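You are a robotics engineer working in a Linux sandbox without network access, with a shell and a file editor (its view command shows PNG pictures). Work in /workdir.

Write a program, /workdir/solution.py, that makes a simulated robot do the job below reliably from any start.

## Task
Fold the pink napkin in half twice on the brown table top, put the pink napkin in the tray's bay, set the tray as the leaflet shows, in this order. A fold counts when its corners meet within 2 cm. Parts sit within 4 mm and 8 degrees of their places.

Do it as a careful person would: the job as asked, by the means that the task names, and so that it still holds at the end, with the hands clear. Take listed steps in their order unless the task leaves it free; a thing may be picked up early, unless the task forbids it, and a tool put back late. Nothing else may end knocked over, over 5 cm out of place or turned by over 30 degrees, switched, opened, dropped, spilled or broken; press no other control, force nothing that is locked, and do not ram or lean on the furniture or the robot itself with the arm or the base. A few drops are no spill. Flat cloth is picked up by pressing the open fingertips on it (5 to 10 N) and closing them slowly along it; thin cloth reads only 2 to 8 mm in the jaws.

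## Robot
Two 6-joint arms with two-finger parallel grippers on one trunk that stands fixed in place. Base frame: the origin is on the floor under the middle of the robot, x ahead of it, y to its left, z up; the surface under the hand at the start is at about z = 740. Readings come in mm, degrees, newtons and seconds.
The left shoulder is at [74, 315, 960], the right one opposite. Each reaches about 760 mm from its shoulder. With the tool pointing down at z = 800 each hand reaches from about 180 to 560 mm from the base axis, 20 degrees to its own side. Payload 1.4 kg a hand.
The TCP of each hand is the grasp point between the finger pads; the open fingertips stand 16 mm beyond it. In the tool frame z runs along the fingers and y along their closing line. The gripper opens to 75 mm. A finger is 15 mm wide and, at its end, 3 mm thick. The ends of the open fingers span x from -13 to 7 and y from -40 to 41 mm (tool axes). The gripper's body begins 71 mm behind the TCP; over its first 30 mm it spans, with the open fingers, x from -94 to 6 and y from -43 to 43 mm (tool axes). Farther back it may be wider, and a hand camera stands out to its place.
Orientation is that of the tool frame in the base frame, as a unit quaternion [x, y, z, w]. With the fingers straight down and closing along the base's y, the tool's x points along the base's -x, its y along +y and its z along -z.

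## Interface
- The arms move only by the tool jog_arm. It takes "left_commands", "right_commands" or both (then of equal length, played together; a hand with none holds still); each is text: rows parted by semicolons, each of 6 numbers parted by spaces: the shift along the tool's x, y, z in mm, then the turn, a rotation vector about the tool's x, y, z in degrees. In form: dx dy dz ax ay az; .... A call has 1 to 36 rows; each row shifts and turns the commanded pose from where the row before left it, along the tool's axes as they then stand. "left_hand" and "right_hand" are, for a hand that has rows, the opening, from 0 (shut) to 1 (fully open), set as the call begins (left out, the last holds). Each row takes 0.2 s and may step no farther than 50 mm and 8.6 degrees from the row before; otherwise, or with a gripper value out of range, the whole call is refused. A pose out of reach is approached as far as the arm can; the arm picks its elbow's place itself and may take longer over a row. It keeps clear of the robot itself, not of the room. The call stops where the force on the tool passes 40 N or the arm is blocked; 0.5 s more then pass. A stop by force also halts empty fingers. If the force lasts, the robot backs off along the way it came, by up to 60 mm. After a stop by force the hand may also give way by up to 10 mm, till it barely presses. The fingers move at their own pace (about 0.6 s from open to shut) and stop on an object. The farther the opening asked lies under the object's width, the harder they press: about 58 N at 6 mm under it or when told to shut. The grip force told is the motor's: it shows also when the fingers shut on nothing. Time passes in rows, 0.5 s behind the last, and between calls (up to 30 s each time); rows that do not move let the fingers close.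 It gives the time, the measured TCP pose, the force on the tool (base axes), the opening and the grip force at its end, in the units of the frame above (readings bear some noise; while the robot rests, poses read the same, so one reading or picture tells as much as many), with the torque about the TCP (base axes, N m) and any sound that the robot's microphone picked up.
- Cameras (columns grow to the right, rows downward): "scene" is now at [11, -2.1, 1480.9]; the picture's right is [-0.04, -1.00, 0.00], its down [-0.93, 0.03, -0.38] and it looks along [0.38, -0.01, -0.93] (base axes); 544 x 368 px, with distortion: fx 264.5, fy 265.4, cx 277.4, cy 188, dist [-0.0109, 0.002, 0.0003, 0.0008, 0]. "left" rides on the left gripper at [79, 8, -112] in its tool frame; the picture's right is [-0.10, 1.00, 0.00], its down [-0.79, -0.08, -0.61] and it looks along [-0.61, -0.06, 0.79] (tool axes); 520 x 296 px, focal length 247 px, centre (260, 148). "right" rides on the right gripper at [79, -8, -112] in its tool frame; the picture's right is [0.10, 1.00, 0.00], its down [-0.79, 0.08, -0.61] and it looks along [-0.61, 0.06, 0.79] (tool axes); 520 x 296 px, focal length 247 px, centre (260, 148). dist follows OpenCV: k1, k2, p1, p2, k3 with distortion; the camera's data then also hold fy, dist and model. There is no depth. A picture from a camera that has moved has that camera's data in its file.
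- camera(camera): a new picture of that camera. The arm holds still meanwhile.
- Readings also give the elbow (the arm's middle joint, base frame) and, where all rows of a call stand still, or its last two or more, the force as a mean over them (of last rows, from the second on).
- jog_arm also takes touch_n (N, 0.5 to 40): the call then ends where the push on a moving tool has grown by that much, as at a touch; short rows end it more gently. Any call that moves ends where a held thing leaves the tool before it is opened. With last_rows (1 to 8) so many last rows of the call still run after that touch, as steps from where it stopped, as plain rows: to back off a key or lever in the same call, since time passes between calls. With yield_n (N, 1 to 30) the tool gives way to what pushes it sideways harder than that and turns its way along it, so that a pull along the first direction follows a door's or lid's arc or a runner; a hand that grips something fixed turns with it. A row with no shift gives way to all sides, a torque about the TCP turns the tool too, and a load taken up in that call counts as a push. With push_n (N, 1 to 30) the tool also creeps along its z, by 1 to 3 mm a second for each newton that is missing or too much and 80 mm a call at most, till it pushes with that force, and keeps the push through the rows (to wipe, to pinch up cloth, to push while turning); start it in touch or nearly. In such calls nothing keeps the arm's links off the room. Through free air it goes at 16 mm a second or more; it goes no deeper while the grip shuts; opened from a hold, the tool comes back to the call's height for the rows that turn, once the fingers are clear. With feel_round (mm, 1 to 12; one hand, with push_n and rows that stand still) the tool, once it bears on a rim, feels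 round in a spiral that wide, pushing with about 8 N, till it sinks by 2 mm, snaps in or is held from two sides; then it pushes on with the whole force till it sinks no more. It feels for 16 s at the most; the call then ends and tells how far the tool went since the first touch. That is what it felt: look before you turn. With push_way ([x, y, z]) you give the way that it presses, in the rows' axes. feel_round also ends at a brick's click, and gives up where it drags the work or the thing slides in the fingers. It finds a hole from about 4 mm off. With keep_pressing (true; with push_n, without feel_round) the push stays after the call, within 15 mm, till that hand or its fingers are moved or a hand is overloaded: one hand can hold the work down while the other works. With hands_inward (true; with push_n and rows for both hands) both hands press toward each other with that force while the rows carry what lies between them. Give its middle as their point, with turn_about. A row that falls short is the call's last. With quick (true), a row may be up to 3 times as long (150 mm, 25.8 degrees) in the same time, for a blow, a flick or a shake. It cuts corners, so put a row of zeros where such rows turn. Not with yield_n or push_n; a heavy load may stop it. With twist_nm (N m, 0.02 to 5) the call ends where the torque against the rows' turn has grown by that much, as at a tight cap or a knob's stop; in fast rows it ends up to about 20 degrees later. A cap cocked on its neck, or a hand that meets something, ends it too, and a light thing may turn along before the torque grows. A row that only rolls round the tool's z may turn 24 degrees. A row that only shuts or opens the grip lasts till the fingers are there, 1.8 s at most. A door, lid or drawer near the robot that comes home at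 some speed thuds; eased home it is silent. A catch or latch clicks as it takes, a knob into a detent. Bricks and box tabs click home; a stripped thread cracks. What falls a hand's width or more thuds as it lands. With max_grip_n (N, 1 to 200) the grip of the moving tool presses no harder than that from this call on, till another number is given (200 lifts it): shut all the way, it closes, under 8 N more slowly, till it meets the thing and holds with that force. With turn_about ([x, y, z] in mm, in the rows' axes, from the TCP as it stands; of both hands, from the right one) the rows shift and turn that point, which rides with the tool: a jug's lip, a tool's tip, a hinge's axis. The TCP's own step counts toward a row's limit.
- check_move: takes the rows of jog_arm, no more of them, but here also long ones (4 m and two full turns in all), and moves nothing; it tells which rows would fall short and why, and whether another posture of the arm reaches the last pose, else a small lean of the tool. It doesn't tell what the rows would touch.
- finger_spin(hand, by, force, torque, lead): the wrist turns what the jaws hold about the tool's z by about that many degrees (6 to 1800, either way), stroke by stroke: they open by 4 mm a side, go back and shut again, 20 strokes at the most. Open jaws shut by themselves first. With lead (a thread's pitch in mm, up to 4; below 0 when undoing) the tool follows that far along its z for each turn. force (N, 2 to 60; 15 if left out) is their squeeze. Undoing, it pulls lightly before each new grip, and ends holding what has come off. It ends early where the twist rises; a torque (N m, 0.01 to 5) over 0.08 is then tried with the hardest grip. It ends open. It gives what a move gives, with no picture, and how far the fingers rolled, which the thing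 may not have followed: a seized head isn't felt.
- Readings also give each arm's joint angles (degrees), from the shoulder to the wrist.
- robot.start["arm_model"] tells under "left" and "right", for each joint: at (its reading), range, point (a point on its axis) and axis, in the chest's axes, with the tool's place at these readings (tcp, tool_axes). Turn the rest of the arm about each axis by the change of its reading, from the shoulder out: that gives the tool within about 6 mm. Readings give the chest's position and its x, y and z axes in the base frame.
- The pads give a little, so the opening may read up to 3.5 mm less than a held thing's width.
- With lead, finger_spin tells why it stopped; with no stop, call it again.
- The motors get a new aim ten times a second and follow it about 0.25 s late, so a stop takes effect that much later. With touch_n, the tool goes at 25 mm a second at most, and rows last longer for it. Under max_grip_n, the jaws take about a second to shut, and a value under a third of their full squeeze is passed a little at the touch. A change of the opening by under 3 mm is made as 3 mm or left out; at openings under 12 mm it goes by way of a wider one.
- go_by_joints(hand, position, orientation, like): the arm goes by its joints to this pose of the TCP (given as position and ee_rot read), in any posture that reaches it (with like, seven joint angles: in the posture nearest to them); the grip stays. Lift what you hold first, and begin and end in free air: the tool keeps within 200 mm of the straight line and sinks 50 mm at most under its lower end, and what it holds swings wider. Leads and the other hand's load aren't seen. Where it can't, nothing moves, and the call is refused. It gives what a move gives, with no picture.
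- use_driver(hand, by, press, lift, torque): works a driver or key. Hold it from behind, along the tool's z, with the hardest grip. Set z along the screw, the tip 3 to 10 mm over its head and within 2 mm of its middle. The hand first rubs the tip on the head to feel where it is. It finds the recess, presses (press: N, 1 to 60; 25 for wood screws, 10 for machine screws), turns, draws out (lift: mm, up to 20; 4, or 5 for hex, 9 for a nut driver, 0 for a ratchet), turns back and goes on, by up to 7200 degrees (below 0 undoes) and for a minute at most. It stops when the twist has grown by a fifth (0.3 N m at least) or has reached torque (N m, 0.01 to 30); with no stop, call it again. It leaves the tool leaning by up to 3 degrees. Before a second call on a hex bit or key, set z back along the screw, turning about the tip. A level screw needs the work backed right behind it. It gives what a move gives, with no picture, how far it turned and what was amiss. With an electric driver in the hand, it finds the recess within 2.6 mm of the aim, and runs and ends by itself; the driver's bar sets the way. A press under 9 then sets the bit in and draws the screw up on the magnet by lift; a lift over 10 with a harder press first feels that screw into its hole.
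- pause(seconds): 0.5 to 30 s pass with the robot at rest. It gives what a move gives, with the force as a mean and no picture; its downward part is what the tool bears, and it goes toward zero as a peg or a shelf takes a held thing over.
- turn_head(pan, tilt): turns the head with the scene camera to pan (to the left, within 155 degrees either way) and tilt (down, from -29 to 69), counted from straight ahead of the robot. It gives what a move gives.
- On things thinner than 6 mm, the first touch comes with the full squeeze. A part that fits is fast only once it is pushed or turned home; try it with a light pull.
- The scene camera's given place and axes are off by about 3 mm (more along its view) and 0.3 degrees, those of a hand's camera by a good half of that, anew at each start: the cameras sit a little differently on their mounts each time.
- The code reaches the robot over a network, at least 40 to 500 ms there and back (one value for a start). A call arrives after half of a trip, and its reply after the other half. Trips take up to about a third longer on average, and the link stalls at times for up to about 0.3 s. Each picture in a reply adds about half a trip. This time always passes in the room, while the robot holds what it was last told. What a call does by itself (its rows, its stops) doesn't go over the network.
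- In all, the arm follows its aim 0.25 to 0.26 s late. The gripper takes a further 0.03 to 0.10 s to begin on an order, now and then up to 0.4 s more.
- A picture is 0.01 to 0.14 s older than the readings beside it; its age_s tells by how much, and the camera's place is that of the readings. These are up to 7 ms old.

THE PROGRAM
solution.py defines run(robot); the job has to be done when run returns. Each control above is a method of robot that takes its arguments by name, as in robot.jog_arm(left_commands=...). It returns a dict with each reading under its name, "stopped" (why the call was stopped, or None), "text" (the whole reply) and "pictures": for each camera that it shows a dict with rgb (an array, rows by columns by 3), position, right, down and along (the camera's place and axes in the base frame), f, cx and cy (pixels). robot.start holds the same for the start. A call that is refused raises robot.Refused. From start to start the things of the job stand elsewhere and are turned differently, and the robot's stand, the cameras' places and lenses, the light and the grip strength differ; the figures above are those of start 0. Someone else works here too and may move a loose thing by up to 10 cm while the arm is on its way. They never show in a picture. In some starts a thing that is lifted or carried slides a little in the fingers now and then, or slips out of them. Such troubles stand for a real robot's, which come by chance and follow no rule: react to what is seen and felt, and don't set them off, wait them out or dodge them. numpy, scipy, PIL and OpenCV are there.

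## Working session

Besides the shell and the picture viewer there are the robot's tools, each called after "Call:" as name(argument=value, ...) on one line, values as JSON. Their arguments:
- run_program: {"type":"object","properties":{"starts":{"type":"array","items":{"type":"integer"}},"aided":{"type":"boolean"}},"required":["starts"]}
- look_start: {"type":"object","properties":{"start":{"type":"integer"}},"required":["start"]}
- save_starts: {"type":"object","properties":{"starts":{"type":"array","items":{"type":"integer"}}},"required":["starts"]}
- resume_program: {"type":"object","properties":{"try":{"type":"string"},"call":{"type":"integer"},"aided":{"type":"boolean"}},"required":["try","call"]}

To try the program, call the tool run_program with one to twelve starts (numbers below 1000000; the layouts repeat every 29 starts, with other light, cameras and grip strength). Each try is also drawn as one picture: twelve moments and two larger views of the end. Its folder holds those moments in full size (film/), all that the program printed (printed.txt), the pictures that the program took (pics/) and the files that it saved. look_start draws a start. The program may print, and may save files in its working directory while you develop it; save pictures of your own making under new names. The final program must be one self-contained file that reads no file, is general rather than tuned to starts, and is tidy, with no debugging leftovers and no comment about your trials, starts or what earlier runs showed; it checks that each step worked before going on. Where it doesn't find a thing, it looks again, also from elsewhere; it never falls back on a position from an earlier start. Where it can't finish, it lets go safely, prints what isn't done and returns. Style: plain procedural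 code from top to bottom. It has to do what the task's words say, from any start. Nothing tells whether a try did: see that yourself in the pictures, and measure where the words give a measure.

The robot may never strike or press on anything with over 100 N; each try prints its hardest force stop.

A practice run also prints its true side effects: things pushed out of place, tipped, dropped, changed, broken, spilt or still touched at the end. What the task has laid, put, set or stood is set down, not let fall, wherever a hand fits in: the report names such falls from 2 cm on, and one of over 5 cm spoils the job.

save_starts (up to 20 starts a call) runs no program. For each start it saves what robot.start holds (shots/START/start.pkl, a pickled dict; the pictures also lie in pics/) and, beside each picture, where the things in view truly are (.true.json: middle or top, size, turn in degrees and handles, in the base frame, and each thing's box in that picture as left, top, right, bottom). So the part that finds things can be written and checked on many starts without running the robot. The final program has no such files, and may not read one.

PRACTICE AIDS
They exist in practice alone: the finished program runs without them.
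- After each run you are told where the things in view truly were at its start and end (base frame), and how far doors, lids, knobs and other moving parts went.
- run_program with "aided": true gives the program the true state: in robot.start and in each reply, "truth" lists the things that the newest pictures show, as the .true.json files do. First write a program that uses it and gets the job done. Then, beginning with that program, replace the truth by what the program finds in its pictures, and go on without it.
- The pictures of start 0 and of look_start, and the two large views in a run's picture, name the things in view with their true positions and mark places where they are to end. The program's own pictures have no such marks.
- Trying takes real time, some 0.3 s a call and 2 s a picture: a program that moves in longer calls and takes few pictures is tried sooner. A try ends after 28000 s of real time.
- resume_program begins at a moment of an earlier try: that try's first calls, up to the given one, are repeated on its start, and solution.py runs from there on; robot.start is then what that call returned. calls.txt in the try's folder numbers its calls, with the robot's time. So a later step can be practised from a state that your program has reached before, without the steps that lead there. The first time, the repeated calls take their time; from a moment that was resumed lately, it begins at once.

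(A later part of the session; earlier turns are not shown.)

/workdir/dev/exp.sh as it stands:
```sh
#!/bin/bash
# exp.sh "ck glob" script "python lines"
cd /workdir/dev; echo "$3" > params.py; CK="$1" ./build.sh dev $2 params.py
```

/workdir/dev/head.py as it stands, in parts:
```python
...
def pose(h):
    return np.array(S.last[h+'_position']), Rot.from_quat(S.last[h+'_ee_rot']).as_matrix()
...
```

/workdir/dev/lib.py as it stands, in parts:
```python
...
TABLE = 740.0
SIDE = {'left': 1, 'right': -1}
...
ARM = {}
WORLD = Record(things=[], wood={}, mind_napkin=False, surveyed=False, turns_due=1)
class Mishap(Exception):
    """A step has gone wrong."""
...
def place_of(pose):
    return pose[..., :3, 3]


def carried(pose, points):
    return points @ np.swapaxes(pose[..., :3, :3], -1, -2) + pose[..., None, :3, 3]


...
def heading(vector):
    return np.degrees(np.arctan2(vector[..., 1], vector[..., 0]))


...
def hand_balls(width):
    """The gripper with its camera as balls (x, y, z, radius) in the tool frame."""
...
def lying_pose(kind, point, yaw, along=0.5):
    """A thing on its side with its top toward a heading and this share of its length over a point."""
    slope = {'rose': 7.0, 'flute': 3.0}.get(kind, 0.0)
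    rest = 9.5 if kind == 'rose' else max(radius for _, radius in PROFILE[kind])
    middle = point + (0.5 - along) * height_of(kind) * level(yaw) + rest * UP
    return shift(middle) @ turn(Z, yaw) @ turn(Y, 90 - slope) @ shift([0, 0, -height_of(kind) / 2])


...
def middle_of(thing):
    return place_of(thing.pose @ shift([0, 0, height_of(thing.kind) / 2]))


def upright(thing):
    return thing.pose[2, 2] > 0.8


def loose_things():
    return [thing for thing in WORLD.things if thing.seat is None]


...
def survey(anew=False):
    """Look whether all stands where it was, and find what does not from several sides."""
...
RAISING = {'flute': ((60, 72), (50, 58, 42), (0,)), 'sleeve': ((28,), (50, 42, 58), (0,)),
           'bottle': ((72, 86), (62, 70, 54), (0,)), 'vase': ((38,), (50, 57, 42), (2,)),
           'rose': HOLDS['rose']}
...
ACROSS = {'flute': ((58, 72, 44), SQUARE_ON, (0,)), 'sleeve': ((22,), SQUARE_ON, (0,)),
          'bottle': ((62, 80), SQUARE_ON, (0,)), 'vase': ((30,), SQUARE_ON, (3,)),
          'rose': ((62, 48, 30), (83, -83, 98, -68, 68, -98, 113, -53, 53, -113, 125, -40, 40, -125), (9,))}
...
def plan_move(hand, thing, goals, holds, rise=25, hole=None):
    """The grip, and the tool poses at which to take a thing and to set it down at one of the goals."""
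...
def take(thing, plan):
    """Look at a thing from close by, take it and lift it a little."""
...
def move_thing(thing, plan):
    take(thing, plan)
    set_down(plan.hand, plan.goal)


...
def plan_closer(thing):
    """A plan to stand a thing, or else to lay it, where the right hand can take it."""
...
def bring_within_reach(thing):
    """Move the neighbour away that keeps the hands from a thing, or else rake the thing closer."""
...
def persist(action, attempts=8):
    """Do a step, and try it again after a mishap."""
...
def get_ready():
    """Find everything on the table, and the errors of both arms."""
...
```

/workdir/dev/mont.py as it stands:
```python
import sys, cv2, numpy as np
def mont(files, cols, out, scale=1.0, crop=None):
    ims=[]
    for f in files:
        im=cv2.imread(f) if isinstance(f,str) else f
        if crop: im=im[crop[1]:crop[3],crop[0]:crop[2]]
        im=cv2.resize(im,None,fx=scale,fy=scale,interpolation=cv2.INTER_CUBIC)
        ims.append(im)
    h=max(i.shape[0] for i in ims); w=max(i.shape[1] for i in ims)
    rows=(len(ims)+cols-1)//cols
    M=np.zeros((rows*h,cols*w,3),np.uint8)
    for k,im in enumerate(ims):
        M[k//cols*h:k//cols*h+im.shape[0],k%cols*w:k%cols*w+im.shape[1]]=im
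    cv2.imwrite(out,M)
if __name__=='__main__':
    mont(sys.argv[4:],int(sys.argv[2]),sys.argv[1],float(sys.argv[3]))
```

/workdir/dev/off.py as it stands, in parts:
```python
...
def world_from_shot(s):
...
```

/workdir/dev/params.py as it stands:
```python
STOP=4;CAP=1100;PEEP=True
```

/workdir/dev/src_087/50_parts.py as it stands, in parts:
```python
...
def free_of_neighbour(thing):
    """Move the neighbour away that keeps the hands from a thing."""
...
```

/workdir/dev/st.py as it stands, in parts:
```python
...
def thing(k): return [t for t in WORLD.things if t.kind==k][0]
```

```bash
cd /workdir/dev; cp src_087/50_parts* src/; python - <<'E'
import re,glob
p=glob.glob('src/50_parts*')[0];s=open(p).read()
def rep(a,b):
    global s
    assert s.count(a)==1,a
    s=s.replace(a,b)
rep('''def best_poses(hand, thing, poses, grip, width, rises):
    """Tool poses for this grip on a thing at any of these poses, with their ratings and rooms."""''',
'''def best_poses(hand, thing, poses, grip, width, rises, cant=0.35):
    """Tool poses for this grip on a thing at any of these poses, with their ratings and rooms.

    The fingers' closing line rises by no more than cant.
    """''')
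rep("(abs(tools[:, 2, 1]) < 0.35)","(abs(tools[:, 2, 1]) < cant)")
rep("def plan_move(hand, thing, goals, holds, rise=25, hole=None):","def plan_move(hand, thing, goals, holds, rise=25, hole=None, cant=0.35):")
rep("best_poses(hand, thing, thing.pose[None], grip, width, [25])","best_poses(hand, thing, thing.pose[None], grip, width, [25], cant)")
rep("def plan_closer(thing):","def plan_closer(thing, cant=0.35):")
rep("HOLDS if upright(thing) else RAISING)","HOLDS if upright(thing) else RAISING, cant=cant)")
rep("""    return next(filter(None, (plan_move(hand, thing, goals, ACROSS) for goals in choices for hand in hands)), None)
""","""    plans = (plan_move(hand, thing, goals, ACROSS, cant=cant) for goals in choices for hand in hands)
    return next(filter(None, plans), None)
""")
rep('''def free_of_neighbour(thing):
    """Move the neighbour away that keeps the hands from a thing."""''','''def bring_within_reach(thing):
    """Move the neighbour away that keeps the hands from a thing, or else reach farther with a canted hand."""''')
rep("free_of_neighbour(thing)","bring_within_reach(thing)")
rep("""            return move_thing(other, plan)
    raise Mishap('no hand can take the %s' % thing.kind)
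""","""            return move_thing(other, plan)
    plan = plan_closer(thing, 0.55) or plan_closer(thing, 0.7)
    if not plan:
        raise Mishap('no hand can take the %s' % thing.kind)
    move_thing(thing, plan)
""")
open(p,'w').write(s)
E
./build.sh; cat > t115.py <<'E'
from off import *
exec(open('errs.txt').read())
world_from_shot(4);WORLD.mind_napkin=True;WORLD.surveyed=True
for h in SIDE: ARM[h].errors=np.array(ERRS[555][h])
WORLD.things=[t for t in WORLD.things if t.kind in('flute','rose','block')]
rose=[t for t in WORLD.things if t.kind=='rose'][0]
for yaw in (-60,120):
  for c in (0.55,0.7):
    rose.pose=lying_pose('rose',np.array([736.,367,740]),yaw);t=time.time();p=plan_closer(rose,c)
    print(yaw,c,None if p is None else (p.hand,p.room,p.width,p.grip[2,3],p.take[2,:3].round(2),place_of(p.take),place_of(p.goal),carried(p.take, hand_balls(p.width)[:, :3])[:, 2].min() - TABLE),round(time.time()-t),flush=True)
E
timeout 100 python t115.py; cat build.sh; cat none.py; grep -n -A14 "def checkpoint" *.py src/* | head -40
```

```text
-60 0.55 ('left', np.float64(6.56483759903017), np.float64(18.4), np.float64(53.56120389568461), array([-0.6,  0.5, -0.6]), array([731.3, 370. , 753.3]), array([406.2,  24.9, 742.4]), np.float64(-6.43516240096983)) 1
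-60 0.7 ('left', np.float64(6.56483759903017), np.float64(18.4), np.float64(53.56120389568461), array([-0.6,  0.5, -0.6]), array([731.3, 370. , 753.3]), array([406.2,  24.9, 742.4]), np.float64(-6.43516240096983)) 1
120 0.55 None 2
120 0.7 ('left', np.float64(6.088146467075603), np.float64(18.4), np.float64(71.46555042681696), array([-0.5,  0.6, -0.6]), array([727.9, 377.5, 753.2]), array([ 413.8, -124.9,  742.4]), np.float64(-6.911853532924397)) 1
#!/bin/bash
# build.sh            -> final
# [CK="glob of checkpoints"] build.sh dev [exp]  -> with the logging wrapper (and an experiment)
cd /workdir/dev
cat src/*.py > lib.py
if [ "$1" = dev ]; then shift
  { cat lib.py; echo "CK=["; if [ -n "$CK" ]; then (cd ../runs; for f in $CK; do echo "'$(base64 -w0 $f)',"; done); fi; echo "]"; cat devwrap.py "$@"; } > ../solution.py
else grep -v '# DEV$' lib.py > ../solution.py; fi
python3 -m py_compile ../solution.py

devwrap.py:37:def checkpoint(tag):
devwrap.py-38-    if START is not None and isinstance(tag,int) and tag<=START: return
devwrap.py-39-    w={k:v for k,v in vars(WORLD).items() if k!='robot'}
devwrap.py-40-    pickle.dump((WORLD.robot.n,ARM,w,TRUTH),open('ck_%s.pkl'%tag,'wb'));dbg('CHECKPOINT',tag)
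devwrap.py-41-    if tag in (1,2,3,4,10): r4('NAP%d'%tag)
devwrap.py-42-    if tag==STOP: look('scene');raise Stop()
devwrap.py-43-def truth_world():
devwrap.py-44-    WORLD.things=[]
devwrap.py-45-    for k,t in TRUTH.items():
devwrap.py-46-        kind=k.rstrip('2');c=np.array(t.get('centre',t.get('top')))
devwrap.py-47-        if kind in PROFILE:
devwrap.py-48-            WORLD.things.append(Record(kind=kind,pose=shift(c)@turn(Z,t['yaw'])@turn(Y,t['tilt'])@shift([0,0,-height_of(kind)/2])))
devwrap.py-49-        if kind=='tray': WORLD.tray=shift([*c[:2],TABLE])@turn(Z,t['yaw']+90)
devwrap.py-50-        if kind=='leaflet': WORLD.leaflet=shift([*c[:2],TABLE])@turn(Z,t['yaw']+90)@shift([-96,0,0])
devwrap.py-51-_run=globals().get('run')
```

```bash
cd /workdir/dev; sed -n 51,90p devwrap.py; grep -n "^STOP\|^START\|^CAP" devwrap.py
```

```text
_run=globals().get('run')
def run(robot):
    WORLD.robot=Proxy(robot)
    if START is not None:
        global get_ready,persist
        _persist=persist;n=[0]
        def get_ready(): restore()
        def persist(a,*k):
            n[0]+=1
            if n[0]>START: return _persist(a,*k)
    try: (globals().get('body') or _run)(WORLD.robot)
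    except Stop: pass
    except Exception: dbg('EXC',*[l.strip()[:110] for l in traceback.format_exc().split('\n') if l.strip() and not set(l.strip())<=set('~^')][-3:])
    finally:
        pickle.dump(LOG,open('log.pkl','wb'));open('dbg.txt','w').write('\n'.join(DBG)+'\n')
LAYOUT={(603,378):0,(278,215):1,(583,229):2,(562,297):3,(503,307):4,(424,164):5,(528,261):6,(493,328):7,(749,272):8,(621,155):9,(356,279):10,(326,409):11,(502,239):12,(342,347):13,(661,153):14,(300,249):15,(758,259):16,(437,183):17,(525,255):18,(363,192):19,(657,259):20,(432,391):21,(733,363):22,(296,235):23,(618,318):24,(591,390):25,(444,197):26,(335,436):27,(672,304):28}
def layout():
    c=TRUTH['bottle']['centre'][:2];return LAYOUT[min(LAYOUT,key=lambda k:norm(np.subtract(k,c)))]
def nap(tag=''):
    t=TRUTH['napkin'];c=np.array(t['own_corners']);dbg(tag,'NAP',c.astype(int).tolist(),'top',t['top_z'],'open',t['lies_open']);return c
def restore():
    import base64
    st=WORLD.robot.start;cks=[pickle.loads(base64.b64decode(c)) for c in CK]
    n,arm,w,t=min(cks,key=lambda c:sum(norm(place_of(chain(h,c[1][h].joints)[-1])-st[h+'_position']) for h in SIDE) if 'left_position' in st else 0)
    for a in arm.values():
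        pass
    ARM.update(arm);vars(WORLD).update(w);TRUTH.update(t);WORLD.robot.n=n
def gaps(tag=''):
    T=nap(tag);d=norm(T[:,None,:2]-T[None,:,:2],axis=-1);dbg('GAPS',d[np.triu_indices(4,1)].round())
def C(): return np.array(TRUTH['napkin']['own_corners']) if AIDED() else np.zeros((4,3))
def r4(tag):
    if not AIDED(): return dbg(tag,[ARM[h].width for h in SIDE])
    c=C();r=c-c[0];d=norm(c[:,None]-c[None],axis=-1)
    s=('c3',r[3].astype(int),'c1',r[1].astype(int),'c2-c1',(c[2]-c[1]).astype(int)) if d.max()>100 else ('x',r[:,0].astype(int),'y',r[:,1].astype(int),'z',r[:,2].astype(int),'MAX',d.max())
    dbg(tag,'c0',c[0].astype(int),*s,'top',TRUTH['napkin']['top_z']-740,[ARM[h].width for h in SIDE])

def true_c(kind,near):
    c=[t for t in LASTT if t['name'].split()[-1]==kind]
    return min(c,key=lambda t:norm(np.subtract(t['centre'],near))) if c else None
def tell_left(thing,pose,agree,seat):
6:CAP=1e9;STOP=99;START=None
```

```bash
cd /workdir/dev; cat > rosex.py <<'E'
def body(robot):
    get_ready()
    def act():
        survey()
        rose=[t for t in loose_things() if t.kind=='rose'][0]
        dbg('ROSE',middle_of(rose),heading(rose.pose[:3,2]))
        if middle_of(rose)[0]<640: return
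        plan=plan_closer(rose)
        dbg('plain plan',bool(plan))
        if plan: return move_thing(rose,plan)
        bring_within_reach(rose)
    persist(act,4)
E
./exp.sh "" rosex.py "CAP=420"
```

```text
(no output)
```

Call:
run_program(starts=[555])

```text
start 555: the program ran to its end; ended at 262 s after 96 calls; force stops 0; side effects: none; picture: runs/088_start555/film.png
truly, at the start (base frame, mm): pink napkin middle [555.0, -9.0, 740.0], its own corners [[397.0, 166.0, 741.0], [383.0, -157.0, 741.0], [704.0, -176.0, 743.0], [719.0, 146.0, 741.0]], 100% lying open; brown table top top [690.0, 0.0, 740.0], turned -90.0 degrees; tray's bay top [465.0, -325.0, 748.0], turned -90.0 degrees; toasting flute middle [582.0, 306.0, 799.0], turned -46.0 degrees; copper bottle sleeve middle [384.0, 266.0, 762.0], turned -86.0 degrees; slim vase middle [430.0, 343.0, 782.0], turned -8.0 degrees; toasting flute middle [553.0, 214.0, 799.0], turned 30.0 degrees; small sparkling wine bottle middle [503.0, 307.0, 832.0], turned -79.0 degrees; silk rose middle [736.0, 367.0, 749.0], turned -60.0 degrees; rose block middle [510.0, 385.0, 761.0], turned -90.0 degrees; oak toast tray middle [500.0, -325.0, 754.0], turned -90.0 degrees
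truly, at the end (base frame, mm): pink napkin middle [555.0, -9.0, 740.0], its own corners [[397.0, 166.0, 741.0], [383.0, -157.0, 741.0], [704.0, -176.0, 743.0], [719.0, 146.0, 741.0]], 100% lying open; brown table top top [690.0, 0.0, 740.0], turned -90.0 degrees; tray's bay top [465.0, -325.0, 748.0], turned -90.0 degrees; toasting flute middle [582.0, 306.0, 799.0], turned -46.0 degrees; copper bottle sleeve middle [384.0, 266.0, 762.0], turned -86.0 degrees; slim vase middle [430.0, 343.0, 782.0], turned -8.0 degrees; toasting flute middle [553.0, 214.0, 799.0], turned 30.0 degrees; small sparkling wine bottle middle [503.0, 307.0, 832.0], turned -79.0 degrees; silk rose middle [736.0, 367.0, 749.0], turned -60.0 degrees; rose block middle [510.0, 385.0, 761.0], turned -90.0 degrees; oak toast tray middle [500.0, -325.0, 754.0], turned -90.0 degrees
A mishap: no hand can take the rose.
A mishap: no hand can take the rose.
A mishap: no hand can take the rose.
A mishap: no hand can take the rose.
```

```bash
cd /workdir/dev; ./build.sh; cp -r src src_089; cp ../solution.py final_089.txt; grep -cE "DEV|dbg|r4\(|peep|tell_|checkpoint|open\(|pickle|truth" ../solution.py; python - <<'E'
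import ast,builtins
t=ast.parse(open('../solution.py').read())
d=set(dir(builtins));u=set()
for n in ast.walk(t):
    if isinstance(n,(ast.FunctionDef,ast.ClassDef)): d.add(n.name)
    elif isinstance(n,ast.arg): d.add(n.arg)
    elif isinstance(n,ast.alias): d.add(n.asname or n.name)
    elif isinstance(n,ast.ExceptHandler) and n.name: d.add(n.name)
    elif isinstance(n,ast.Name): (u if isinstance(n.ctx,ast.Load) else d).add(n.id)
print('undefined',u-d,'unused',[n.name for n in t.body if isinstance(n,ast.FunctionDef) and n.name not in u])
E
cat ../runs/088_start555/dbg.txt | tail -12
```

```text
0
undefined set() unused []
#52 t127 ROSE [739.6 365.9 747.9] -153.6
#52 t127 plain plan False
#52 t127 MISHAP no hand can take the rose 
#54 t139 survey lost bo 0.46/0.46 sl 0.75/0.75 va 0.64/0.64 fl 0.73/0.73 fl 0.72/0.73 ro 0.18/0.18
#92 t219 7 bl 73/0 -1 | bo 59/39 -1 | sl 60/39 -1 | va 73/56 -1 | fl 85/40 -1 | fl 83/46 -1 | ro_ 63/46 -1
#93 t219 ROSE [735.5 366.7 749.3] -151.7
#93 t219 plain plan False
#93 t219 MISHAP no hand can take the rose 
#96 t261 ROSE [735.5 366.7 749.3] -151.7
#96 t261 plain plan False
#96 t261 MISHAP no hand can take the rose 
#96 t261 EXC File "solution.py", line 1938, in bring_within_reach raise Mishap('no hand can take the %s' % thing.kind) <run_path>.Mishap: no hand can take the rose
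```

Call:
run_program(starts=[598,599,600,601,602,603,604,605,606,607,608,609])

```text
start 598: the program ran to its end; ended at 1497 s after 772 calls; force stops 0; side effects: none; picture: runs/089_start598/film.png
truly, at the start (base frame, mm): pink napkin middle [504.0, -4.0, 740.0], its own corners [[334.0, 160.0, 741.0], [343.0, -164.0, 741.0], [665.0, -160.0, 743.0], [657.0, 162.0, 741.0]], 100% lying open; brown table top top [690.0, 0.0, 740.0], turned -90.0 degrees; tray's bay top [465.0, -325.0, 748.0], turned -90.0 degrees; toasting flute middle [492.0, 503.0, 799.0], turned -123.0 degrees; copper bottle sleeve middle [349.0, 332.0, 762.0], turned 101.0 degrees; slim vase middle [482.0, 371.0, 782.0], turned 116.0 degrees; toasting flute middle [739.0, 267.0, 799.0], turned -48.0 degrees; small sparkling wine bottle middle [525.0, 255.0, 832.0], turned 67.0 degrees; silk rose middle [614.0, 385.0, 749.0], turned 126.0 degrees; rose block middle [604.0, 431.0, 761.0], turned -120.0 degrees; oak toast tray middle [500.0, -325.0, 754.0], turned -90.0 degrees
truly, at the end (base frame, mm): pink napkin middle [467.0, -337.0, 751.0], its own corners [[541.0, -265.0, 750.0], [546.0, -251.0, 749.0], [544.0, -255.0, 750.0], [540.0, -274.0, 749.0]], 28% lying open; brown table top top [690.0, 0.0, 740.0], turned -90.0 degrees; tray's bay top [465.0, -325.0, 748.0], turned -90.0 degrees; toasting flute middle [602.0, -427.0, 807.0], turned -167.0 degrees; copper bottle sleeve middle [601.0, -294.0, 770.0], turned -12.0 degrees; slim vase middle [603.0, -363.0, 790.0], turned 85.0 degrees; toasting flute middle [603.0, -224.0, 807.0], turned -162.0 degrees; small sparkling wine bottle middle [602.0, -295.0, 844.0], turned 12.0 degrees; silk rose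 middle [603.0, -365.0, 820.0], turned 72.0 degrees; oak toast tray middle [500.0, -325.0, 754.0], turned -90.0 degrees

start 599: the program ran to its end; ended at 2213 s after 1050 calls; force stops 0; side effects: none; picture: runs/089_start599/film.png
truly, at the start (base frame, mm): pink napkin middle [399.0, -110.0, 740.0], its own corners [[238.0, 63.0, 741.0], [229.0, -260.0, 741.0], [551.0, -275.0, 742.0], [561.0, 47.0, 741.0]], 100% lying open; brown table top top [590.0, -100.0, 740.0], turned -90.0 degrees; tray's bay top [365.0, -425.0, 748.0], turned -90.0 degrees; toasting flute middle [309.0, 113.0, 799.0], turned 35.0 degrees; copper bottle sleeve middle [695.0, 143.0, 762.0], turned -71.0 degrees; slim vase middle [494.0, 233.0, 782.0], turned 52.0 degrees; toasting flute middle [458.0, 368.0, 799.0], turned -93.0 degrees; small sparkling wine bottle middle [363.0, 192.0, 832.0], turned 88.0 degrees; silk rose middle [379.0, 351.0, 750.0], turned 76.0 degrees; rose block middle [388.0, 309.0, 761.0], turned -87.0 degrees; oak toast tray middle [400.0, -425.0, 754.0], turned -90.0 degrees
truly, at the end (base frame, mm): pink napkin middle [367.0, -439.0, 751.0], its own corners [[445.0, -360.0, 749.0], [450.0, -364.0, 750.0], [450.0, -373.0, 751.0], [437.0, -367.0, 749.0]], 27% lying open; brown table top top [590.0, -100.0, 740.0], turned -90.0 degrees; tray's bay top [365.0, -425.0, 748.0], turned -90.0 degrees; toasting flute middle [502.0, -322.0, 807.0], turned -44.0 degrees; copper bottle sleeve middle [501.0, -392.0, 770.0], turned -148.0 degrees; slim vase middle [503.0, -464.0, 790.0], turned 30.0 degrees; toasting flute middle [502.0, -527.0, 807.0], turned -134.0 degrees; small sparkling wine bottle middle [501.0, -391.0, 844.0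], turned 8.0 degrees; silk rose middle [503.0, -462.0, 820.0], turned -27.0 degrees; oak toast tray middle [400.0, -425.0, 754.0], turned -90.0 degrees; rose block middle [388.0, 309.0, 761.0], turned -87.0 degrees
A mishap: the fingers have missed the sleeve.
A mishap: the rose has not stayed where it was put.
A mishap: the fingers have missed the rose.

start 600: the program ran to its end; ended at 1525 s after 875 calls; force stops 1, the hardest at 40 N; side effects: none; picture: runs/089_start600/film.png
truly, at the start (base frame, mm): pink napkin middle [507.0, 47.0, 740.0], its own corners [[335.0, 209.0, 741.0], [347.0, -114.0, 741.0], [669.0, -108.0, 742.0], [659.0, 214.0, 741.0]], 100% lying open; brown table top top [640.0, 50.0, 740.0], turned -90.0 degrees; tray's bay top [415.0, -275.0, 748.0], turned -90.0 degrees; toasting flute middle [548.0, 333.0, 799.0], turned 32.0 degrees; copper bottle sleeve middle [320.0, 359.0, 762.0], turned 152.0 degrees; slim vase middle [305.0, 267.0, 782.0], turned 170.0 degrees; toasting flute middle [582.0, 415.0, 799.0], turned -24.0 degrees; small sparkling wine bottle middle [657.0, 259.0, 832.0], turned 19.0 degrees; silk rose middle [396.0, 414.0, 749.0], turned 11.0 degrees; rose block middle [460.0, 435.0, 761.0], turned -90.0 degrees; oak toast tray middle [450.0, -275.0, 754.0], turned -90.0 degrees
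truly, at the end (base frame, mm): pink napkin middle [412.0, -292.0, 752.0], its own corners [[473.0, -201.0, 750.0], [468.0, -199.0, 750.0], [468.0, -200.0, 751.0], [471.0, -205.0, 749.0]], 26% lying open; brown table top top [640.0, 50.0, 740.0], turned -90.0 degrees; tray's bay top [415.0, -274.0, 748.0], turned -90.0 degrees; toasting flute middle [552.0, -172.0, 807.0], turned -138.0 degrees; copper bottle sleeve middle [551.0, -241.0, 770.0], turned 38.0 degrees; slim vase middle [553.0, -312.0, 790.0], turned -133.0 degrees; toasting flute middle [554.0, -376.0, 807.0], turned -54.0 degrees; small sparkling wine bottle middle [551.0, -241.0, 844.0], turned -58.0 degrees; silk rose middle [552.0, -313.0, 820.0], turned 113.0 degrees; rose block middle [460.0, 435.0, 761.0], turned -90.0 degrees; oak toast tray middle [450.0, -274.0, 754.0], turned -90.0 degrees
A mishap: the sleeve has slipped out.

start 601: the program ran to its end; ended at 1326 s after 665 calls; force stops 0; side effects: none; picture: runs/089_start601/film.png
truly, at the start (base frame, mm): pink napkin middle [533.0, -9.0, 740.0], its own corners [[370.0, 162.0, 741.0], [365.0, -162.0, 741.0], [687.0, -172.0, 743.0], [693.0, 150.0, 741.0]], 100% lying open; brown table top top [690.0, 0.0, 740.0], turned -90.0 degrees; tray's bay top [465.0, -325.0, 748.0], turned -90.0 degrees; toasting flute middle [594.0, 264.0, 799.0], turned -78.0 degrees; copper bottle sleeve middle [510.0, 268.0, 762.0], turned -69.0 degrees; slim vase middle [505.0, 510.0, 782.0], turned -66.0 degrees; toasting flute middle [742.0, 350.0, 799.0], turned -63.0 degrees; small sparkling wine bottle middle [432.0, 391.0, 832.0], turned 82.0 degrees; silk rose middle [397.0, 270.0, 749.0], turned -180.0 degrees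; rose block middle [510.0, 385.0, 761.0], turned -90.0 degrees; oak toast tray middle [500.0, -325.0, 754.0], turned -90.0 degrees
truly, at the end (base frame, mm): pink napkin middle [466.0, -334.0, 752.0], its own corners [[543.0, -260.0, 749.0], [546.0, -259.0, 750.0], [547.0, -262.0, 750.0], [544.0, -265.0, 749.0]], 27% lying open; brown table top top [690.0, 0.0, 740.0], turned -90.0 degrees; tray's bay top [465.0, -325.0, 748.0], turned -90.0 degrees; toasting flute middle [602.0, -223.0, 807.0], turned 166.0 degrees; copper bottle sleeve middle [603.0, -294.0, 770.0], turned -148.0 degrees; slim vase middle [603.0, -365.0, 790.0], turned -115.0 degrees; toasting flute middle [602.0, -427.0, 807.0], turned -82.0 degrees; small sparkling wine bottle middle [604.0, -294.0, 844.0], turned -9.0 degrees; silk rose middle [601.0, -365.0, 820.0], turned 72.0 degrees; rose block middle [510.0, 385.0, 761.0], turned -90.0 degrees; oak toast tray middle [500.0, -325.0, 754.0], turned -90.0 degrees
A mishap: the flute has slipped out.

start 602: the program ran to its end; ended at 1465 s after 820 calls; force stops 2, the hardest at 40 N; side effects: none; picture: runs/089_start602/film.png
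truly, at the start (base frame, mm): pink napkin middle [525.0, 104.0, 740.0], its own corners [[360.0, 274.0, 741.0], [358.0, -50.0, 741.0], [681.0, -59.0, 742.0], [684.0, 265.0, 741.0]], 100% lying open; brown table top top [690.0, 100.0, 740.0], turned -90.0 degrees; tray's bay top [465.0, -225.0, 748.0], turned -90.0 degrees; toasting flute middle [565.0, 314.0, 799.0], turned -140.0 degrees; copper bottle sleeve middle [394.0, 404.0, 762.0], turned -71.0 degrees; slim vase middle [417.0, 502.0, 782.0], turned 147.0 degrees; toasting flute middle [630.0, 575.0, 799.0], turned 121.0 degrees; small sparkling wine bottle middle [733.0, 363.0, 832.0], turned 40.0 degrees; silk rose middle [448.0, 301.0, 750.0], turned 40.0 degrees; rose block middle [510.0, 485.0, 761.0], turned -90.0 degrees; oak toast tray middle [500.0, -225.0, 754.0], turned -90.0 degrees
truly, at the end (base frame, mm): pink napkin middle [467.0, -236.0, 751.0], its own corners [[533.0, -145.0, 750.0], [529.0, -148.0, 751.0], [531.0, -155.0, 752.0], [535.0, -151.0, 749.0]], 27% lying open; brown table top top [690.0, 100.0, 740.0], turned -90.0 degrees; tray's bay top [465.0, -225.0, 748.0], turned -90.0 degrees; toasting flute middle [602.0, -122.0, 807.0], turned 107.0 degrees; copper bottle sleeve middle [602.0, -193.0, 770.0], turned -139.0 degrees; slim vase middle [602.0, -263.0, 790.0], turned 136.0 degrees; toasting flute middle [602.0, -327.0, 807.0], turned 80.0 degrees; small sparkling wine bottle middle [601.0, -193.0, 844.0], turned -13.0 degrees; silk rose middle [601.0, -263.0, 820.0], turned 123.0 degrees; rose block middle [510.0, 485.0, 761.0], turned -90.0 degrees
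A mishap: the sleeve is not where it was.
A mishap: the bottle has slipped out.

start 603: the program ran to its end; ended at 1465 s after 759 calls; force stops 0; side effects: none; picture: runs/089_start603/film.png
truly, at the start (base frame, mm): pink napkin middle [425.0, -96.0, 740.0], its own corners [[260.0, 74.0, 741.0], [258.0, -250.0, 741.0], [581.0, -259.0, 742.0], [584.0, 65.0, 741.0]], 100% lying open; brown table top top [590.0, -100.0, 740.0], turned -90.0 degrees; tray's bay top [365.0, -425.0, 748.0], turned -90.0 degrees; toasting flute middle [540.0, 262.0, 799.0], turned 11.0 degrees; copper bottle sleeve middle [321.0, 348.0, 762.0], turned -155.0 degrees; slim vase middle [250.0, 104.0, 782.0], turned -166.0 degrees; toasting flute middle [319.0, 106.0, 799.0], turned 24.0 degrees; small sparkling wine bottle middle [296.0, 235.0, 832.0], turned 138.0 degrees; silk rose middle [501.0, 148.0, 749.0], turned 45.0 degrees; oak toast tray middle [400.0, -425.0, 754.0], turned -90.0 degrees; rose block middle [410.0, 285.0, 761.0], turned -90.0 degrees; leaflet middle [774.0, -108.0, 873.0], turned -87.0 degrees
truly, at the end (base frame, mm): pink napkin middle [369.0, -432.0, 752.0], its own corners [[455.0, -362.0, 750.0], [456.0, -371.0, 750.0], [452.0, -369.0, 751.0], [451.0, -368.0, 749.0]], 26% lying open; brown table top top [590.0, -100.0, 740.0], turned -90.0 degrees; tray's bay top [365.0, -425.0, 748.0], turned -90.0 degrees; toasting flute middle [502.0, -322.0, 807.0], turned -146.0 degrees; copper bottle sleeve middle [502.0, -393.0, 770.0], turned -175.0 degrees; slim vase middle [503.0, -464.0, 790.0], turned -37.0 degrees; toasting flute middle [502.0, -527.0, 807.0], turned 49.0 degrees; small sparkling wine bottle middle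 [502.0, -393.0, 844.0], turned 47.0 degrees; silk rose middle [502.0, -464.0, 820.0], turned 79.0 degrees; oak toast tray middle [400.0, -425.0, 754.0], turned -90.0 degrees; rose block middle [410.0, 285.0, 761.0], turned -90.0 degrees

start 604: the program ran to its end; ended at 1302 s after 692 calls; force stops 1, the hardest at 40 N; side effects: none; picture: runs/089_start604/film.png
truly, at the start (base frame, mm): pink napkin middle [532.0, -49.0, 740.0], its own corners [[367.0, 120.0, 741.0], [366.0, -203.0, 741.0], [688.0, -210.0, 744.0], [690.0, 112.0, 741.0]], 100% lying open; brown table top top [640.0, -50.0, 740.0], turned -90.0 degrees; tray's bay top [415.0, -375.0, 748.0], turned -90.0 degrees; toasting flute middle [425.0, 430.0, 799.0], turned 76.0 degrees; copper bottle sleeve middle [329.0, 192.0, 762.0], turned -61.0 degrees; slim vase middle [639.0, 226.0, 782.0], turned -89.0 degrees; toasting flute middle [423.0, 184.0, 799.0], turned 94.0 degrees; small sparkling wine bottle middle [618.0, 318.0, 832.0], turned -68.0 degrees; silk rose middle [305.0, 357.0, 749.0], turned 65.0 degrees; rose block middle [460.0, 335.0, 761.0], turned -90.0 degrees; oak toast tray middle [450.0, -375.0, 754.0], turned -90.0 degrees
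truly, at the end (base frame, mm): pink napkin middle [427.0, -374.0, 751.0], its own corners [[493.0, -285.0, 749.0], [494.0, -292.0, 750.0], [495.0, -298.0, 751.0], [495.0, -290.0, 749.0]], 27% lying open; brown table top top [640.0, -50.0, 740.0], turned -90.0 degrees; tray's bay top [415.0, -375.0, 748.0], turned -90.0 degrees; toasting flute middle [552.0, -477.0, 807.0], turned 24.0 degrees; copper bottle sleeve middle [553.0, -344.0, 770.0], turned -102.0 degrees; slim vase middle [553.0, -414.0, 790.0], turned -109.0 degrees; toasting flute middle [552.0, -272.0, 807.0], turned -36.0 degrees; small sparkling wine bottle middle [554.0, -344.0, 844.0], turned -148.0 degrees; silk rose middle [554.0, -413.0, 820.0], turned 109.0 degrees; rose block middle [460.0, 335.0, 761.0], turned -90.0 degrees; oak toast tray middle [450.0, -375.0, 754.0], turned -90.0 degrees

start 605: the program ran to its end; ended at 1587 s after 756 calls; force stops 0; side effects: none; picture: runs/089_start605/film.png
truly, at the start (base frame, mm): pink napkin middle [425.0, 4.0, 740.0], its own corners [[260.0, 174.0, 741.0], [258.0, -150.0, 741.0], [581.0, -159.0, 742.0], [584.0, 165.0, 741.0]], 100% lying open; brown table top top [590.0, 0.0, 740.0], turned -90.0 degrees; tray's bay top [365.0, -325.0, 748.0], turned -90.0 degrees; toasting flute middle [325.0, 236.0, 799.0], turned 55.0 degrees; copper bottle sleeve middle [632.0, 247.0, 762.0], turned 130.0 degrees; slim vase middle [494.0, 245.0, 782.0], turned -90.0 degrees; toasting flute middle [310.0, 377.0, 799.0], turned -51.0 degrees; small sparkling wine bottle middle [591.0, 390.0, 832.0], turned 42.0 degrees; silk rose middle [440.0, 136.0, 750.0], turned 144.0 degrees; rose block middle [410.0, 385.0,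 761.0], turned -90.0 degrees; oak toast tray middle [400.0, -325.0, 754.0], turned -90.0 degrees
truly, at the end (base frame, mm): pink napkin middle [364.0, -335.0, 752.0], its own corners [[439.0, -255.0, 750.0], [438.0, -254.0, 750.0], [436.0, -260.0, 752.0], [437.0, -259.0, 749.0]], 26% lying open; brown table top top [590.0, 0.0, 740.0], turned -90.0 degrees; tray's bay top [365.0, -325.0, 748.0], turned -90.0 degrees; toasting flute middle [503.0, -223.0, 807.0], turned -49.0 degrees; copper bottle sleeve middle [502.0, -292.0, 770.0], turned 15.0 degrees; slim vase middle [502.0, -364.0, 790.0], turned -131.0 degrees; toasting flute middle [502.0, -427.0, 807.0], turned -135.0 degrees; small sparkling wine bottle middle [501.0, -291.0, 844.0], turned -60.0 degrees; silk rose middle [502.0, -365.0, 820.0], turned 69.0 degrees; rose block middle [410.0, 385.0, 761.0], turned -90.0 degrees; oak toast tray middle [400.0, -325.0, 754.0], turned -90.0 degrees
A mishap: the sleeve is not where it was.

start 606: the program ran to its end; ended at 1509 s after 773 calls; force stops 0; side effects: none; picture: runs/089_start606/film.png
truly, at the start (base frame, mm): pink napkin middle [473.0, -55.0, 740.0], its own corners [[309.0, 115.0, 741.0], [306.0, -209.0, 741.0], [628.0, -217.0, 743.0], [632.0, 106.0, 741.0]], 100% lying open; brown table top top [590.0, -50.0, 740.0], turned -90.0 degrees; tray's bay top [365.0, -375.0, 748.0], turned -90.0 degrees; toasting flute middle [490.0, 415.0, 799.0], turned 177.0 degrees; copper bottle sleeve middle [342.0, 199.0, 762.0], turned 178.0 degrees; slim vase middle [276.0, 203.0, 782.0], turned 176.0 degrees; toasting flute middle [659.0, 191.0, 799.0], turned 166.0 degrees; small sparkling wine bottle middle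 [444.0, 197.0, 832.0], turned 34.0 degrees; silk rose middle [613.0, 298.0, 749.0], turned 149.0 degrees; rose block middle [410.0, 335.0, 761.0], turned -90.0 degrees; oak toast tray middle [400.0, -375.0, 754.0], turned -90.0 degrees
truly, at the end (base frame, mm): pink napkin middle [367.0, -382.0, 753.0], its own corners [[454.0, -315.0, 749.0], [448.0, -317.0, 750.0], [451.0, -324.0, 751.0], [454.0, -318.0, 749.0]], 25% lying open; brown table top top [590.0, -50.0, 740.0], turned -90.0 degrees; tray's bay top [365.0, -375.0, 748.0], turned -90.0 degrees; toasting flute middle [503.0, -477.0, 807.0], turned 127.0 degrees; copper bottle sleeve middle [503.0, -343.0, 770.0], turned 100.0 degrees; slim vase middle [502.0, -414.0, 790.0], turned -128.0 degrees; toasting flute middle [502.0, -273.0, 807.0], turned 12.0 degrees; small sparkling wine bottle middle [503.0, -343.0, 844.0], turned -61.0 degrees; silk rose middle [503.0, -415.0, 820.0], turned -60.0 degrees; rose block middle [410.0, 335.0, 761.0], turned -90.0 degrees; oak toast tray middle [400.0, -375.0, 754.0], turned -90.0 degrees
A mishap: the rose is not where it was.

start 607: the program ran to its end; ended at 1315 s after 696 calls; force stops 0; side effects: none; picture: runs/089_start607/film.png
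truly, at the start (base frame, mm): pink napkin middle [375.0, -46.0, 740.0], its own corners [[210.0, 124.0, 741.0], [208.0, -200.0, 741.0], [531.0, -209.0, 742.0], [534.0, 115.0, 741.0]], 100% lying open; brown table top top [540.0, -50.0, 740.0], turned -90.0 degrees; tray's bay top [315.0, -375.0, 748.0], turned -90.0 degrees; toasting flute middle [513.0, 280.0, 799.0], turned -131.0 degrees; copper bottle sleeve middle [285.0, 175.0, 762.0], turned -138.0 degrees; slim vase middle [272.0, 325.0, 782.0], turned -39.0 degrees; toasting flute middle [597.0, 192.0, 799.0], turned 151.0 degrees; small sparkling wine bottle middle [335.0, 436.0, 832.0], turned -71.0 degrees; silk rose middle [414.0, 179.0, 749.0], turned 98.0 degrees; rose block middle [360.0, 335.0, 761.0], turned -90.0 degrees; oak toast tray middle [350.0, -375.0, 754.0], turned -90.0 degrees
truly, at the end (base frame, mm): pink napkin middle [322.0, -383.0, 752.0], its own corners [[383.0, -299.0, 749.0], [400.0, -301.0, 749.0], [402.0, -306.0, 749.0], [384.0, -304.0, 749.0]], 27% lying open; brown table top top [540.0, -50.0, 740.0], turned -90.0 degrees; tray's bay top [315.0, -375.0, 748.0], turned -90.0 degrees; toasting flute middle [452.0, -477.0, 807.0], turned -158.0 degrees; copper bottle sleeve middle [451.0, -342.0, 770.0], turned -168.0 degrees; slim vase middle [453.0, -415.0, 790.0], turned -129.0 degrees; toasting flute middle [452.0, -273.0, 807.0], turned -5.0 degrees; small sparkling wine bottle middle [451.0, -342.0, 844.0], turned 170.0 degrees; silk rose middle [452.0, -416.0, 820.0], turned 68.0 degrees; rose block middle [360.0, 335.0, 761.0], turned -90.0 degrees; oak toast tray middle [350.0, -375.0, 754.0], turned -90.0 degrees

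start 608: the program ran to its end; ended at 1682 s after 824 calls; force stops 0; side effects: none; picture: runs/089_start608/film.png
truly, at the start (base frame, mm): pink napkin middle [525.0, 54.0, 740.0], its own corners [[360.0, 224.0, 741.0], [358.0, -100.0, 741.0], [681.0, -109.0, 742.0], [684.0, 215.0, 741.0]], 100% lying open; brown table top top [690.0, 50.0, 740.0], turned -90.0 degrees; tray's bay top [465.0, -275.0, 748.0], turned -90.0 degrees; toasting flute middle [417.0, 344.0, 799.0], turned -91.0 degrees; copper bottle sleeve middle [434.0, 274.0, 762.0], turned -180.0 degrees; slim vase middle [411.0, 470.0, 782.0], turned 0.0 degrees; toasting flute middle [557.0, 300.0, 799.0], turned 33.0 degrees; small sparkling wine bottle middle [672.0, 304.0, 832.0], turned 148.0 degrees; silk rose middle [499.0, 189.0, 750.0], turned 112.0 degrees; rose block middle [510.0, 435.0, 761.0], turned -90.0 degrees; oak toast tray middle [500.0, -275.0, 754.0], turned -90.0 degrees
truly, at the end (base frame, mm): pink napkin middle [467.0, -285.0, 752.0], its own corners [[538.0, -206.0, 749.0], [545.0, -206.0, 750.0], [546.0, -213.0, 751.0], [541.0, -212.0, 749.0]], 26% lying open; brown table top top [690.0, 50.0, 740.0], turned -90.0 degrees; tray's bay top [465.0, -275.0, 748.0], turned -90.0 degrees; toasting flute middle [602.0, -377.0, 807.0], turned -131.0 degrees; copper bottle sleeve middle [602.0, -244.0, 770.0], turned 20.0 degrees; slim vase middle [603.0, -315.0, 790.0], turned -60.0 degrees; toasting flute middle [602.0, -173.0, 807.0], turned -118.0 degrees; small sparkling wine bottle middle [603.0, -244.0, 844.0], turned 65.0 degrees; silk rose middle [603.0, -313.0, 820.0], turned 63.0 degrees; rose block middle [510.0, 435.0, 761.0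], turned -90.0 degrees; oak toast tray middle [500.0, -275.0, 754.0], turned -90.0 degrees

start 609: the program ran to its end; ended at 1443 s after 797 calls; force stops 0; side effects: none; picture: runs/089_start609/film.png
truly, at the start (base frame, mm): pink napkin middle [425.0, 104.0, 740.0], its own corners [[260.0, 274.0, 741.0], [258.0, -50.0, 741.0], [581.0, -59.0, 742.0], [584.0, 265.0, 741.0]], 100% lying open; brown table top top [590.0, 100.0, 740.0], turned -90.0 degrees; tray's bay top [365.0, -225.0, 748.0], turned -90.0 degrees; toasting flute middle [416.0, 327.0, 799.0], turned -170.0 degrees; copper bottle sleeve middle [311.0, 423.0, 762.0], turned -159.0 degrees; slim vase middle [288.0, 340.0, 782.0], turned -84.0 degrees; toasting flute middle [604.0, 490.0, 799.0], turned 100.0 degrees; small sparkling wine bottle middle [603.0, 378.0, 832.0], turned 172.0 degrees; silk rose middle [280.0, 249.0, 750.0], turned 36.0 degrees; rose block middle [410.0, 485.0, 761.0], turned -90.0 degrees; oak toast tray middle [400.0, -225.0, 754.0], turned -90.0 degrees
truly, at the end (base frame, mm): pink napkin middle [372.0, -242.0, 751.0], its own corners [[447.0, -158.0, 750.0], [441.0, -158.0, 750.0], [438.0, -164.0, 752.0], [449.0, -167.0, 749.0]], 27% lying open; brown table top top [590.0, 100.0, 740.0], turned -90.0 degrees; tray's bay top [365.0, -227.0, 748.0], turned -90.0 degrees; toasting flute middle [503.0, -125.0, 807.0], turned 44.0 degrees; copper bottle sleeve middle [502.0, -195.0, 770.0], turned 71.0 degrees; slim vase middle [503.0, -265.0, 790.0], turned -169.0 degrees; toasting flute middle [502.0, -329.0, 807.0], turned 78.0 degrees; small sparkling wine bottle middle [502.0, -195.0, 844.0], turned 82.0 degrees; silk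 rose middle [502.0, -266.0, 820.0], turned 117.0 degrees; rose block middle [410.0, 485.0, 761.0], turned -90.0 degrees; oak toast tray middle [400.0, -227.0, 754.0], turned -90.0 degrees
```

```bash
python - <<'E'
import numpy as np
C={598:[[541,-265,750],[546,-251,749],[544,-255,750],[540,-274,749]],
599:[[445,-360,749],[450,-364,750],[450,-373,751],[437,-367,749]],
600:[[473,-201,750],[468,-199,750],[468,-200,751],[471,-205,749]],
601:[[543,-260,749],[546,-259,750],[547,-262,750],[544,-265,749]],
602:[[533,-145,750],[529,-148,751],[531,-155,752],[535,-151,749]],
603:[[455,-362,750],[456,-371,750],[452,-369,751],[451,-368,749]],
604:[[493,-285,749],[494,-292,750],[495,-298,751],[495,-290,749]],
605:[[439,-255,750],[438,-254,750],[436,-260,752],[437,-259,749]],
606:[[454,-315,749],[448,-317,750],[451,-324,751],[454,-318,749]],
607:[[383,-299,749],[400,-301,749],[402,-306,749],[384,-304,749]],
608:[[538,-206,749],[545,-206,750],[546,-213,751],[541,-212,749]],
609:[[447,-158,750],[441,-158,750],[438,-164,752],[449,-167,749]]}
for k,c in C.items():
    c=np.array(c,float);d=np.linalg.norm(c[:,None]-c[None],axis=-1)
    print(k,'01 %.1f 02 %.1f 03 %.1f 12 %.1f 13 %.1f 23 %.1f'%tuple(d[np.triu_indices(4,1)]),'MAX %.1f'%d.max())
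E
ls /workdir/runs/089_start598 /workdir/runs/089_start598/film
```

```text
598 01 14.9 02 10.4 03 9.1 12 4.6 13 23.8 23 19.4 MAX 23.8
599 01 6.5 02 14.1 03 10.6 12 9.1 13 13.4 23 14.5 MAX 14.5
600 01 5.4 02 5.2 03 4.6 12 1.4 13 6.8 23 6.2 MAX 6.8
601 01 3.3 02 4.6 03 5.1 12 3.2 13 6.4 23 4.4 MAX 6.4
602 01 5.1 02 10.4 03 6.4 12 7.3 13 7.0 23 6.4 MAX 10.4
603 01 9.1 02 7.7 03 7.3 12 4.6 13 5.9 23 2.4 MAX 9.1
604 01 7.1 02 13.3 03 5.4 12 6.2 13 2.4 23 8.2 MAX 13.3
605 01 1.4 02 6.2 03 4.6 12 6.6 13 5.2 23 3.3 MAX 6.6
606 01 6.4 02 9.7 03 3.0 12 7.7 13 6.2 23 7.0 MAX 9.7
607 01 17.1 02 20.2 03 5.1 12 5.4 13 16.3 23 18.1 MAX 20.2
608 01 7.1 02 10.8 03 6.7 12 7.1 13 7.3 23 5.5 MAX 10.8
609 01 6.0 02 11.0 03 9.3 12 7.0 13 12.1 23 11.8 MAX 12.1
/workdir/runs/089_start598:
calls.txt
film
film.png
pics
printed.txt
solution.py

/workdir/runs/089_start598/film:
00_0s.png
01_109s.png
02_193s.png
03_330s.png
04_452s.png
05_576s.png
06_705s.png
07_861s.png
08_1051s.png
09_1232s.png
10_1348s.png
11_1497s.png
```

View /workdir/runs/089_start598/film.png

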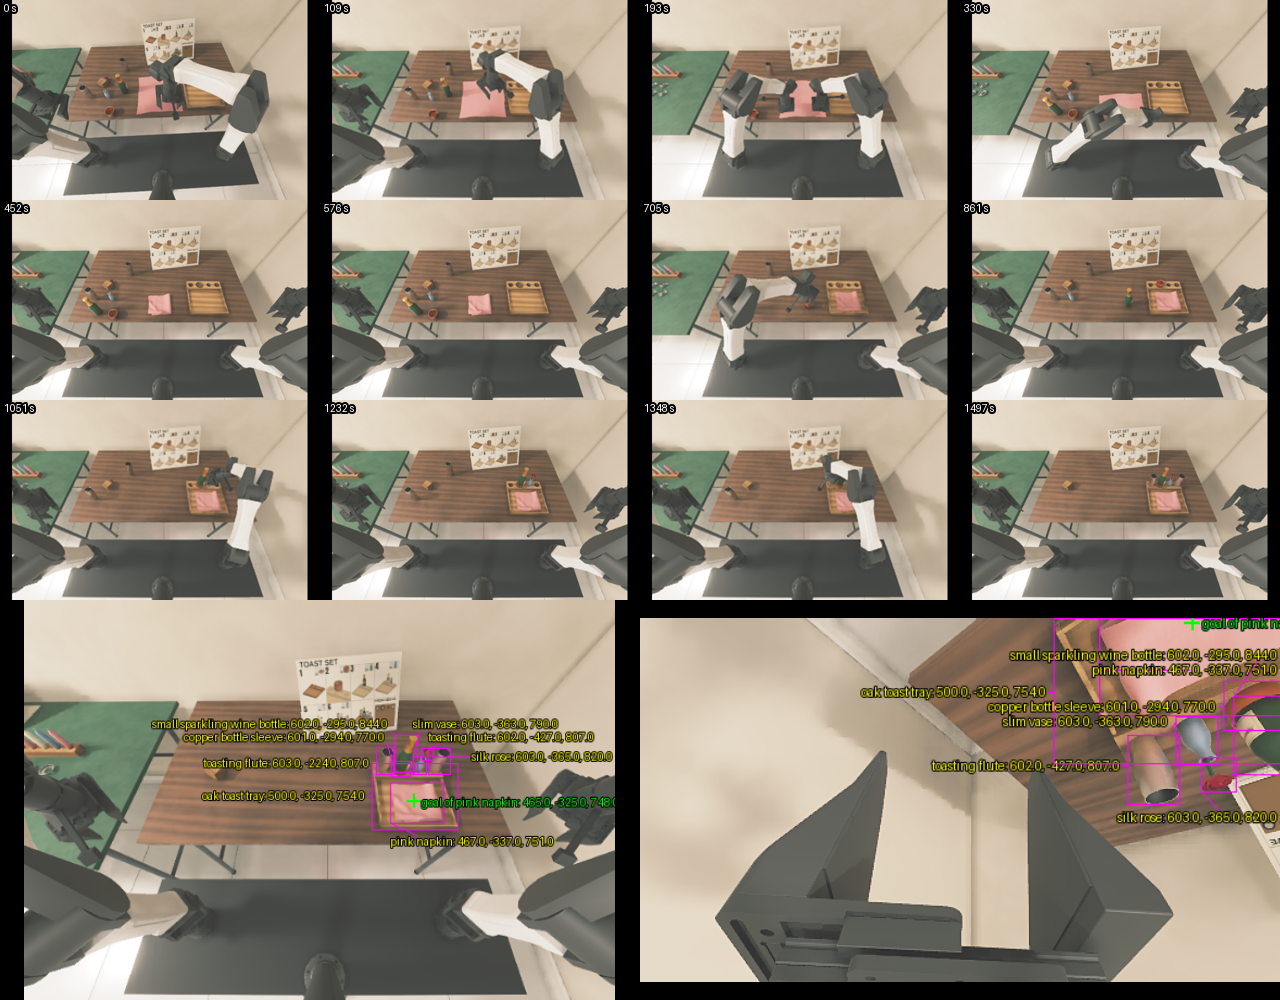

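```bash
cd /workdir; cmp solution.py runs/089_start609/solution.py && echo same; grep -cE "DEV|dbg|pickle|truth|open\(" solution.py
```

```text
same
0
```

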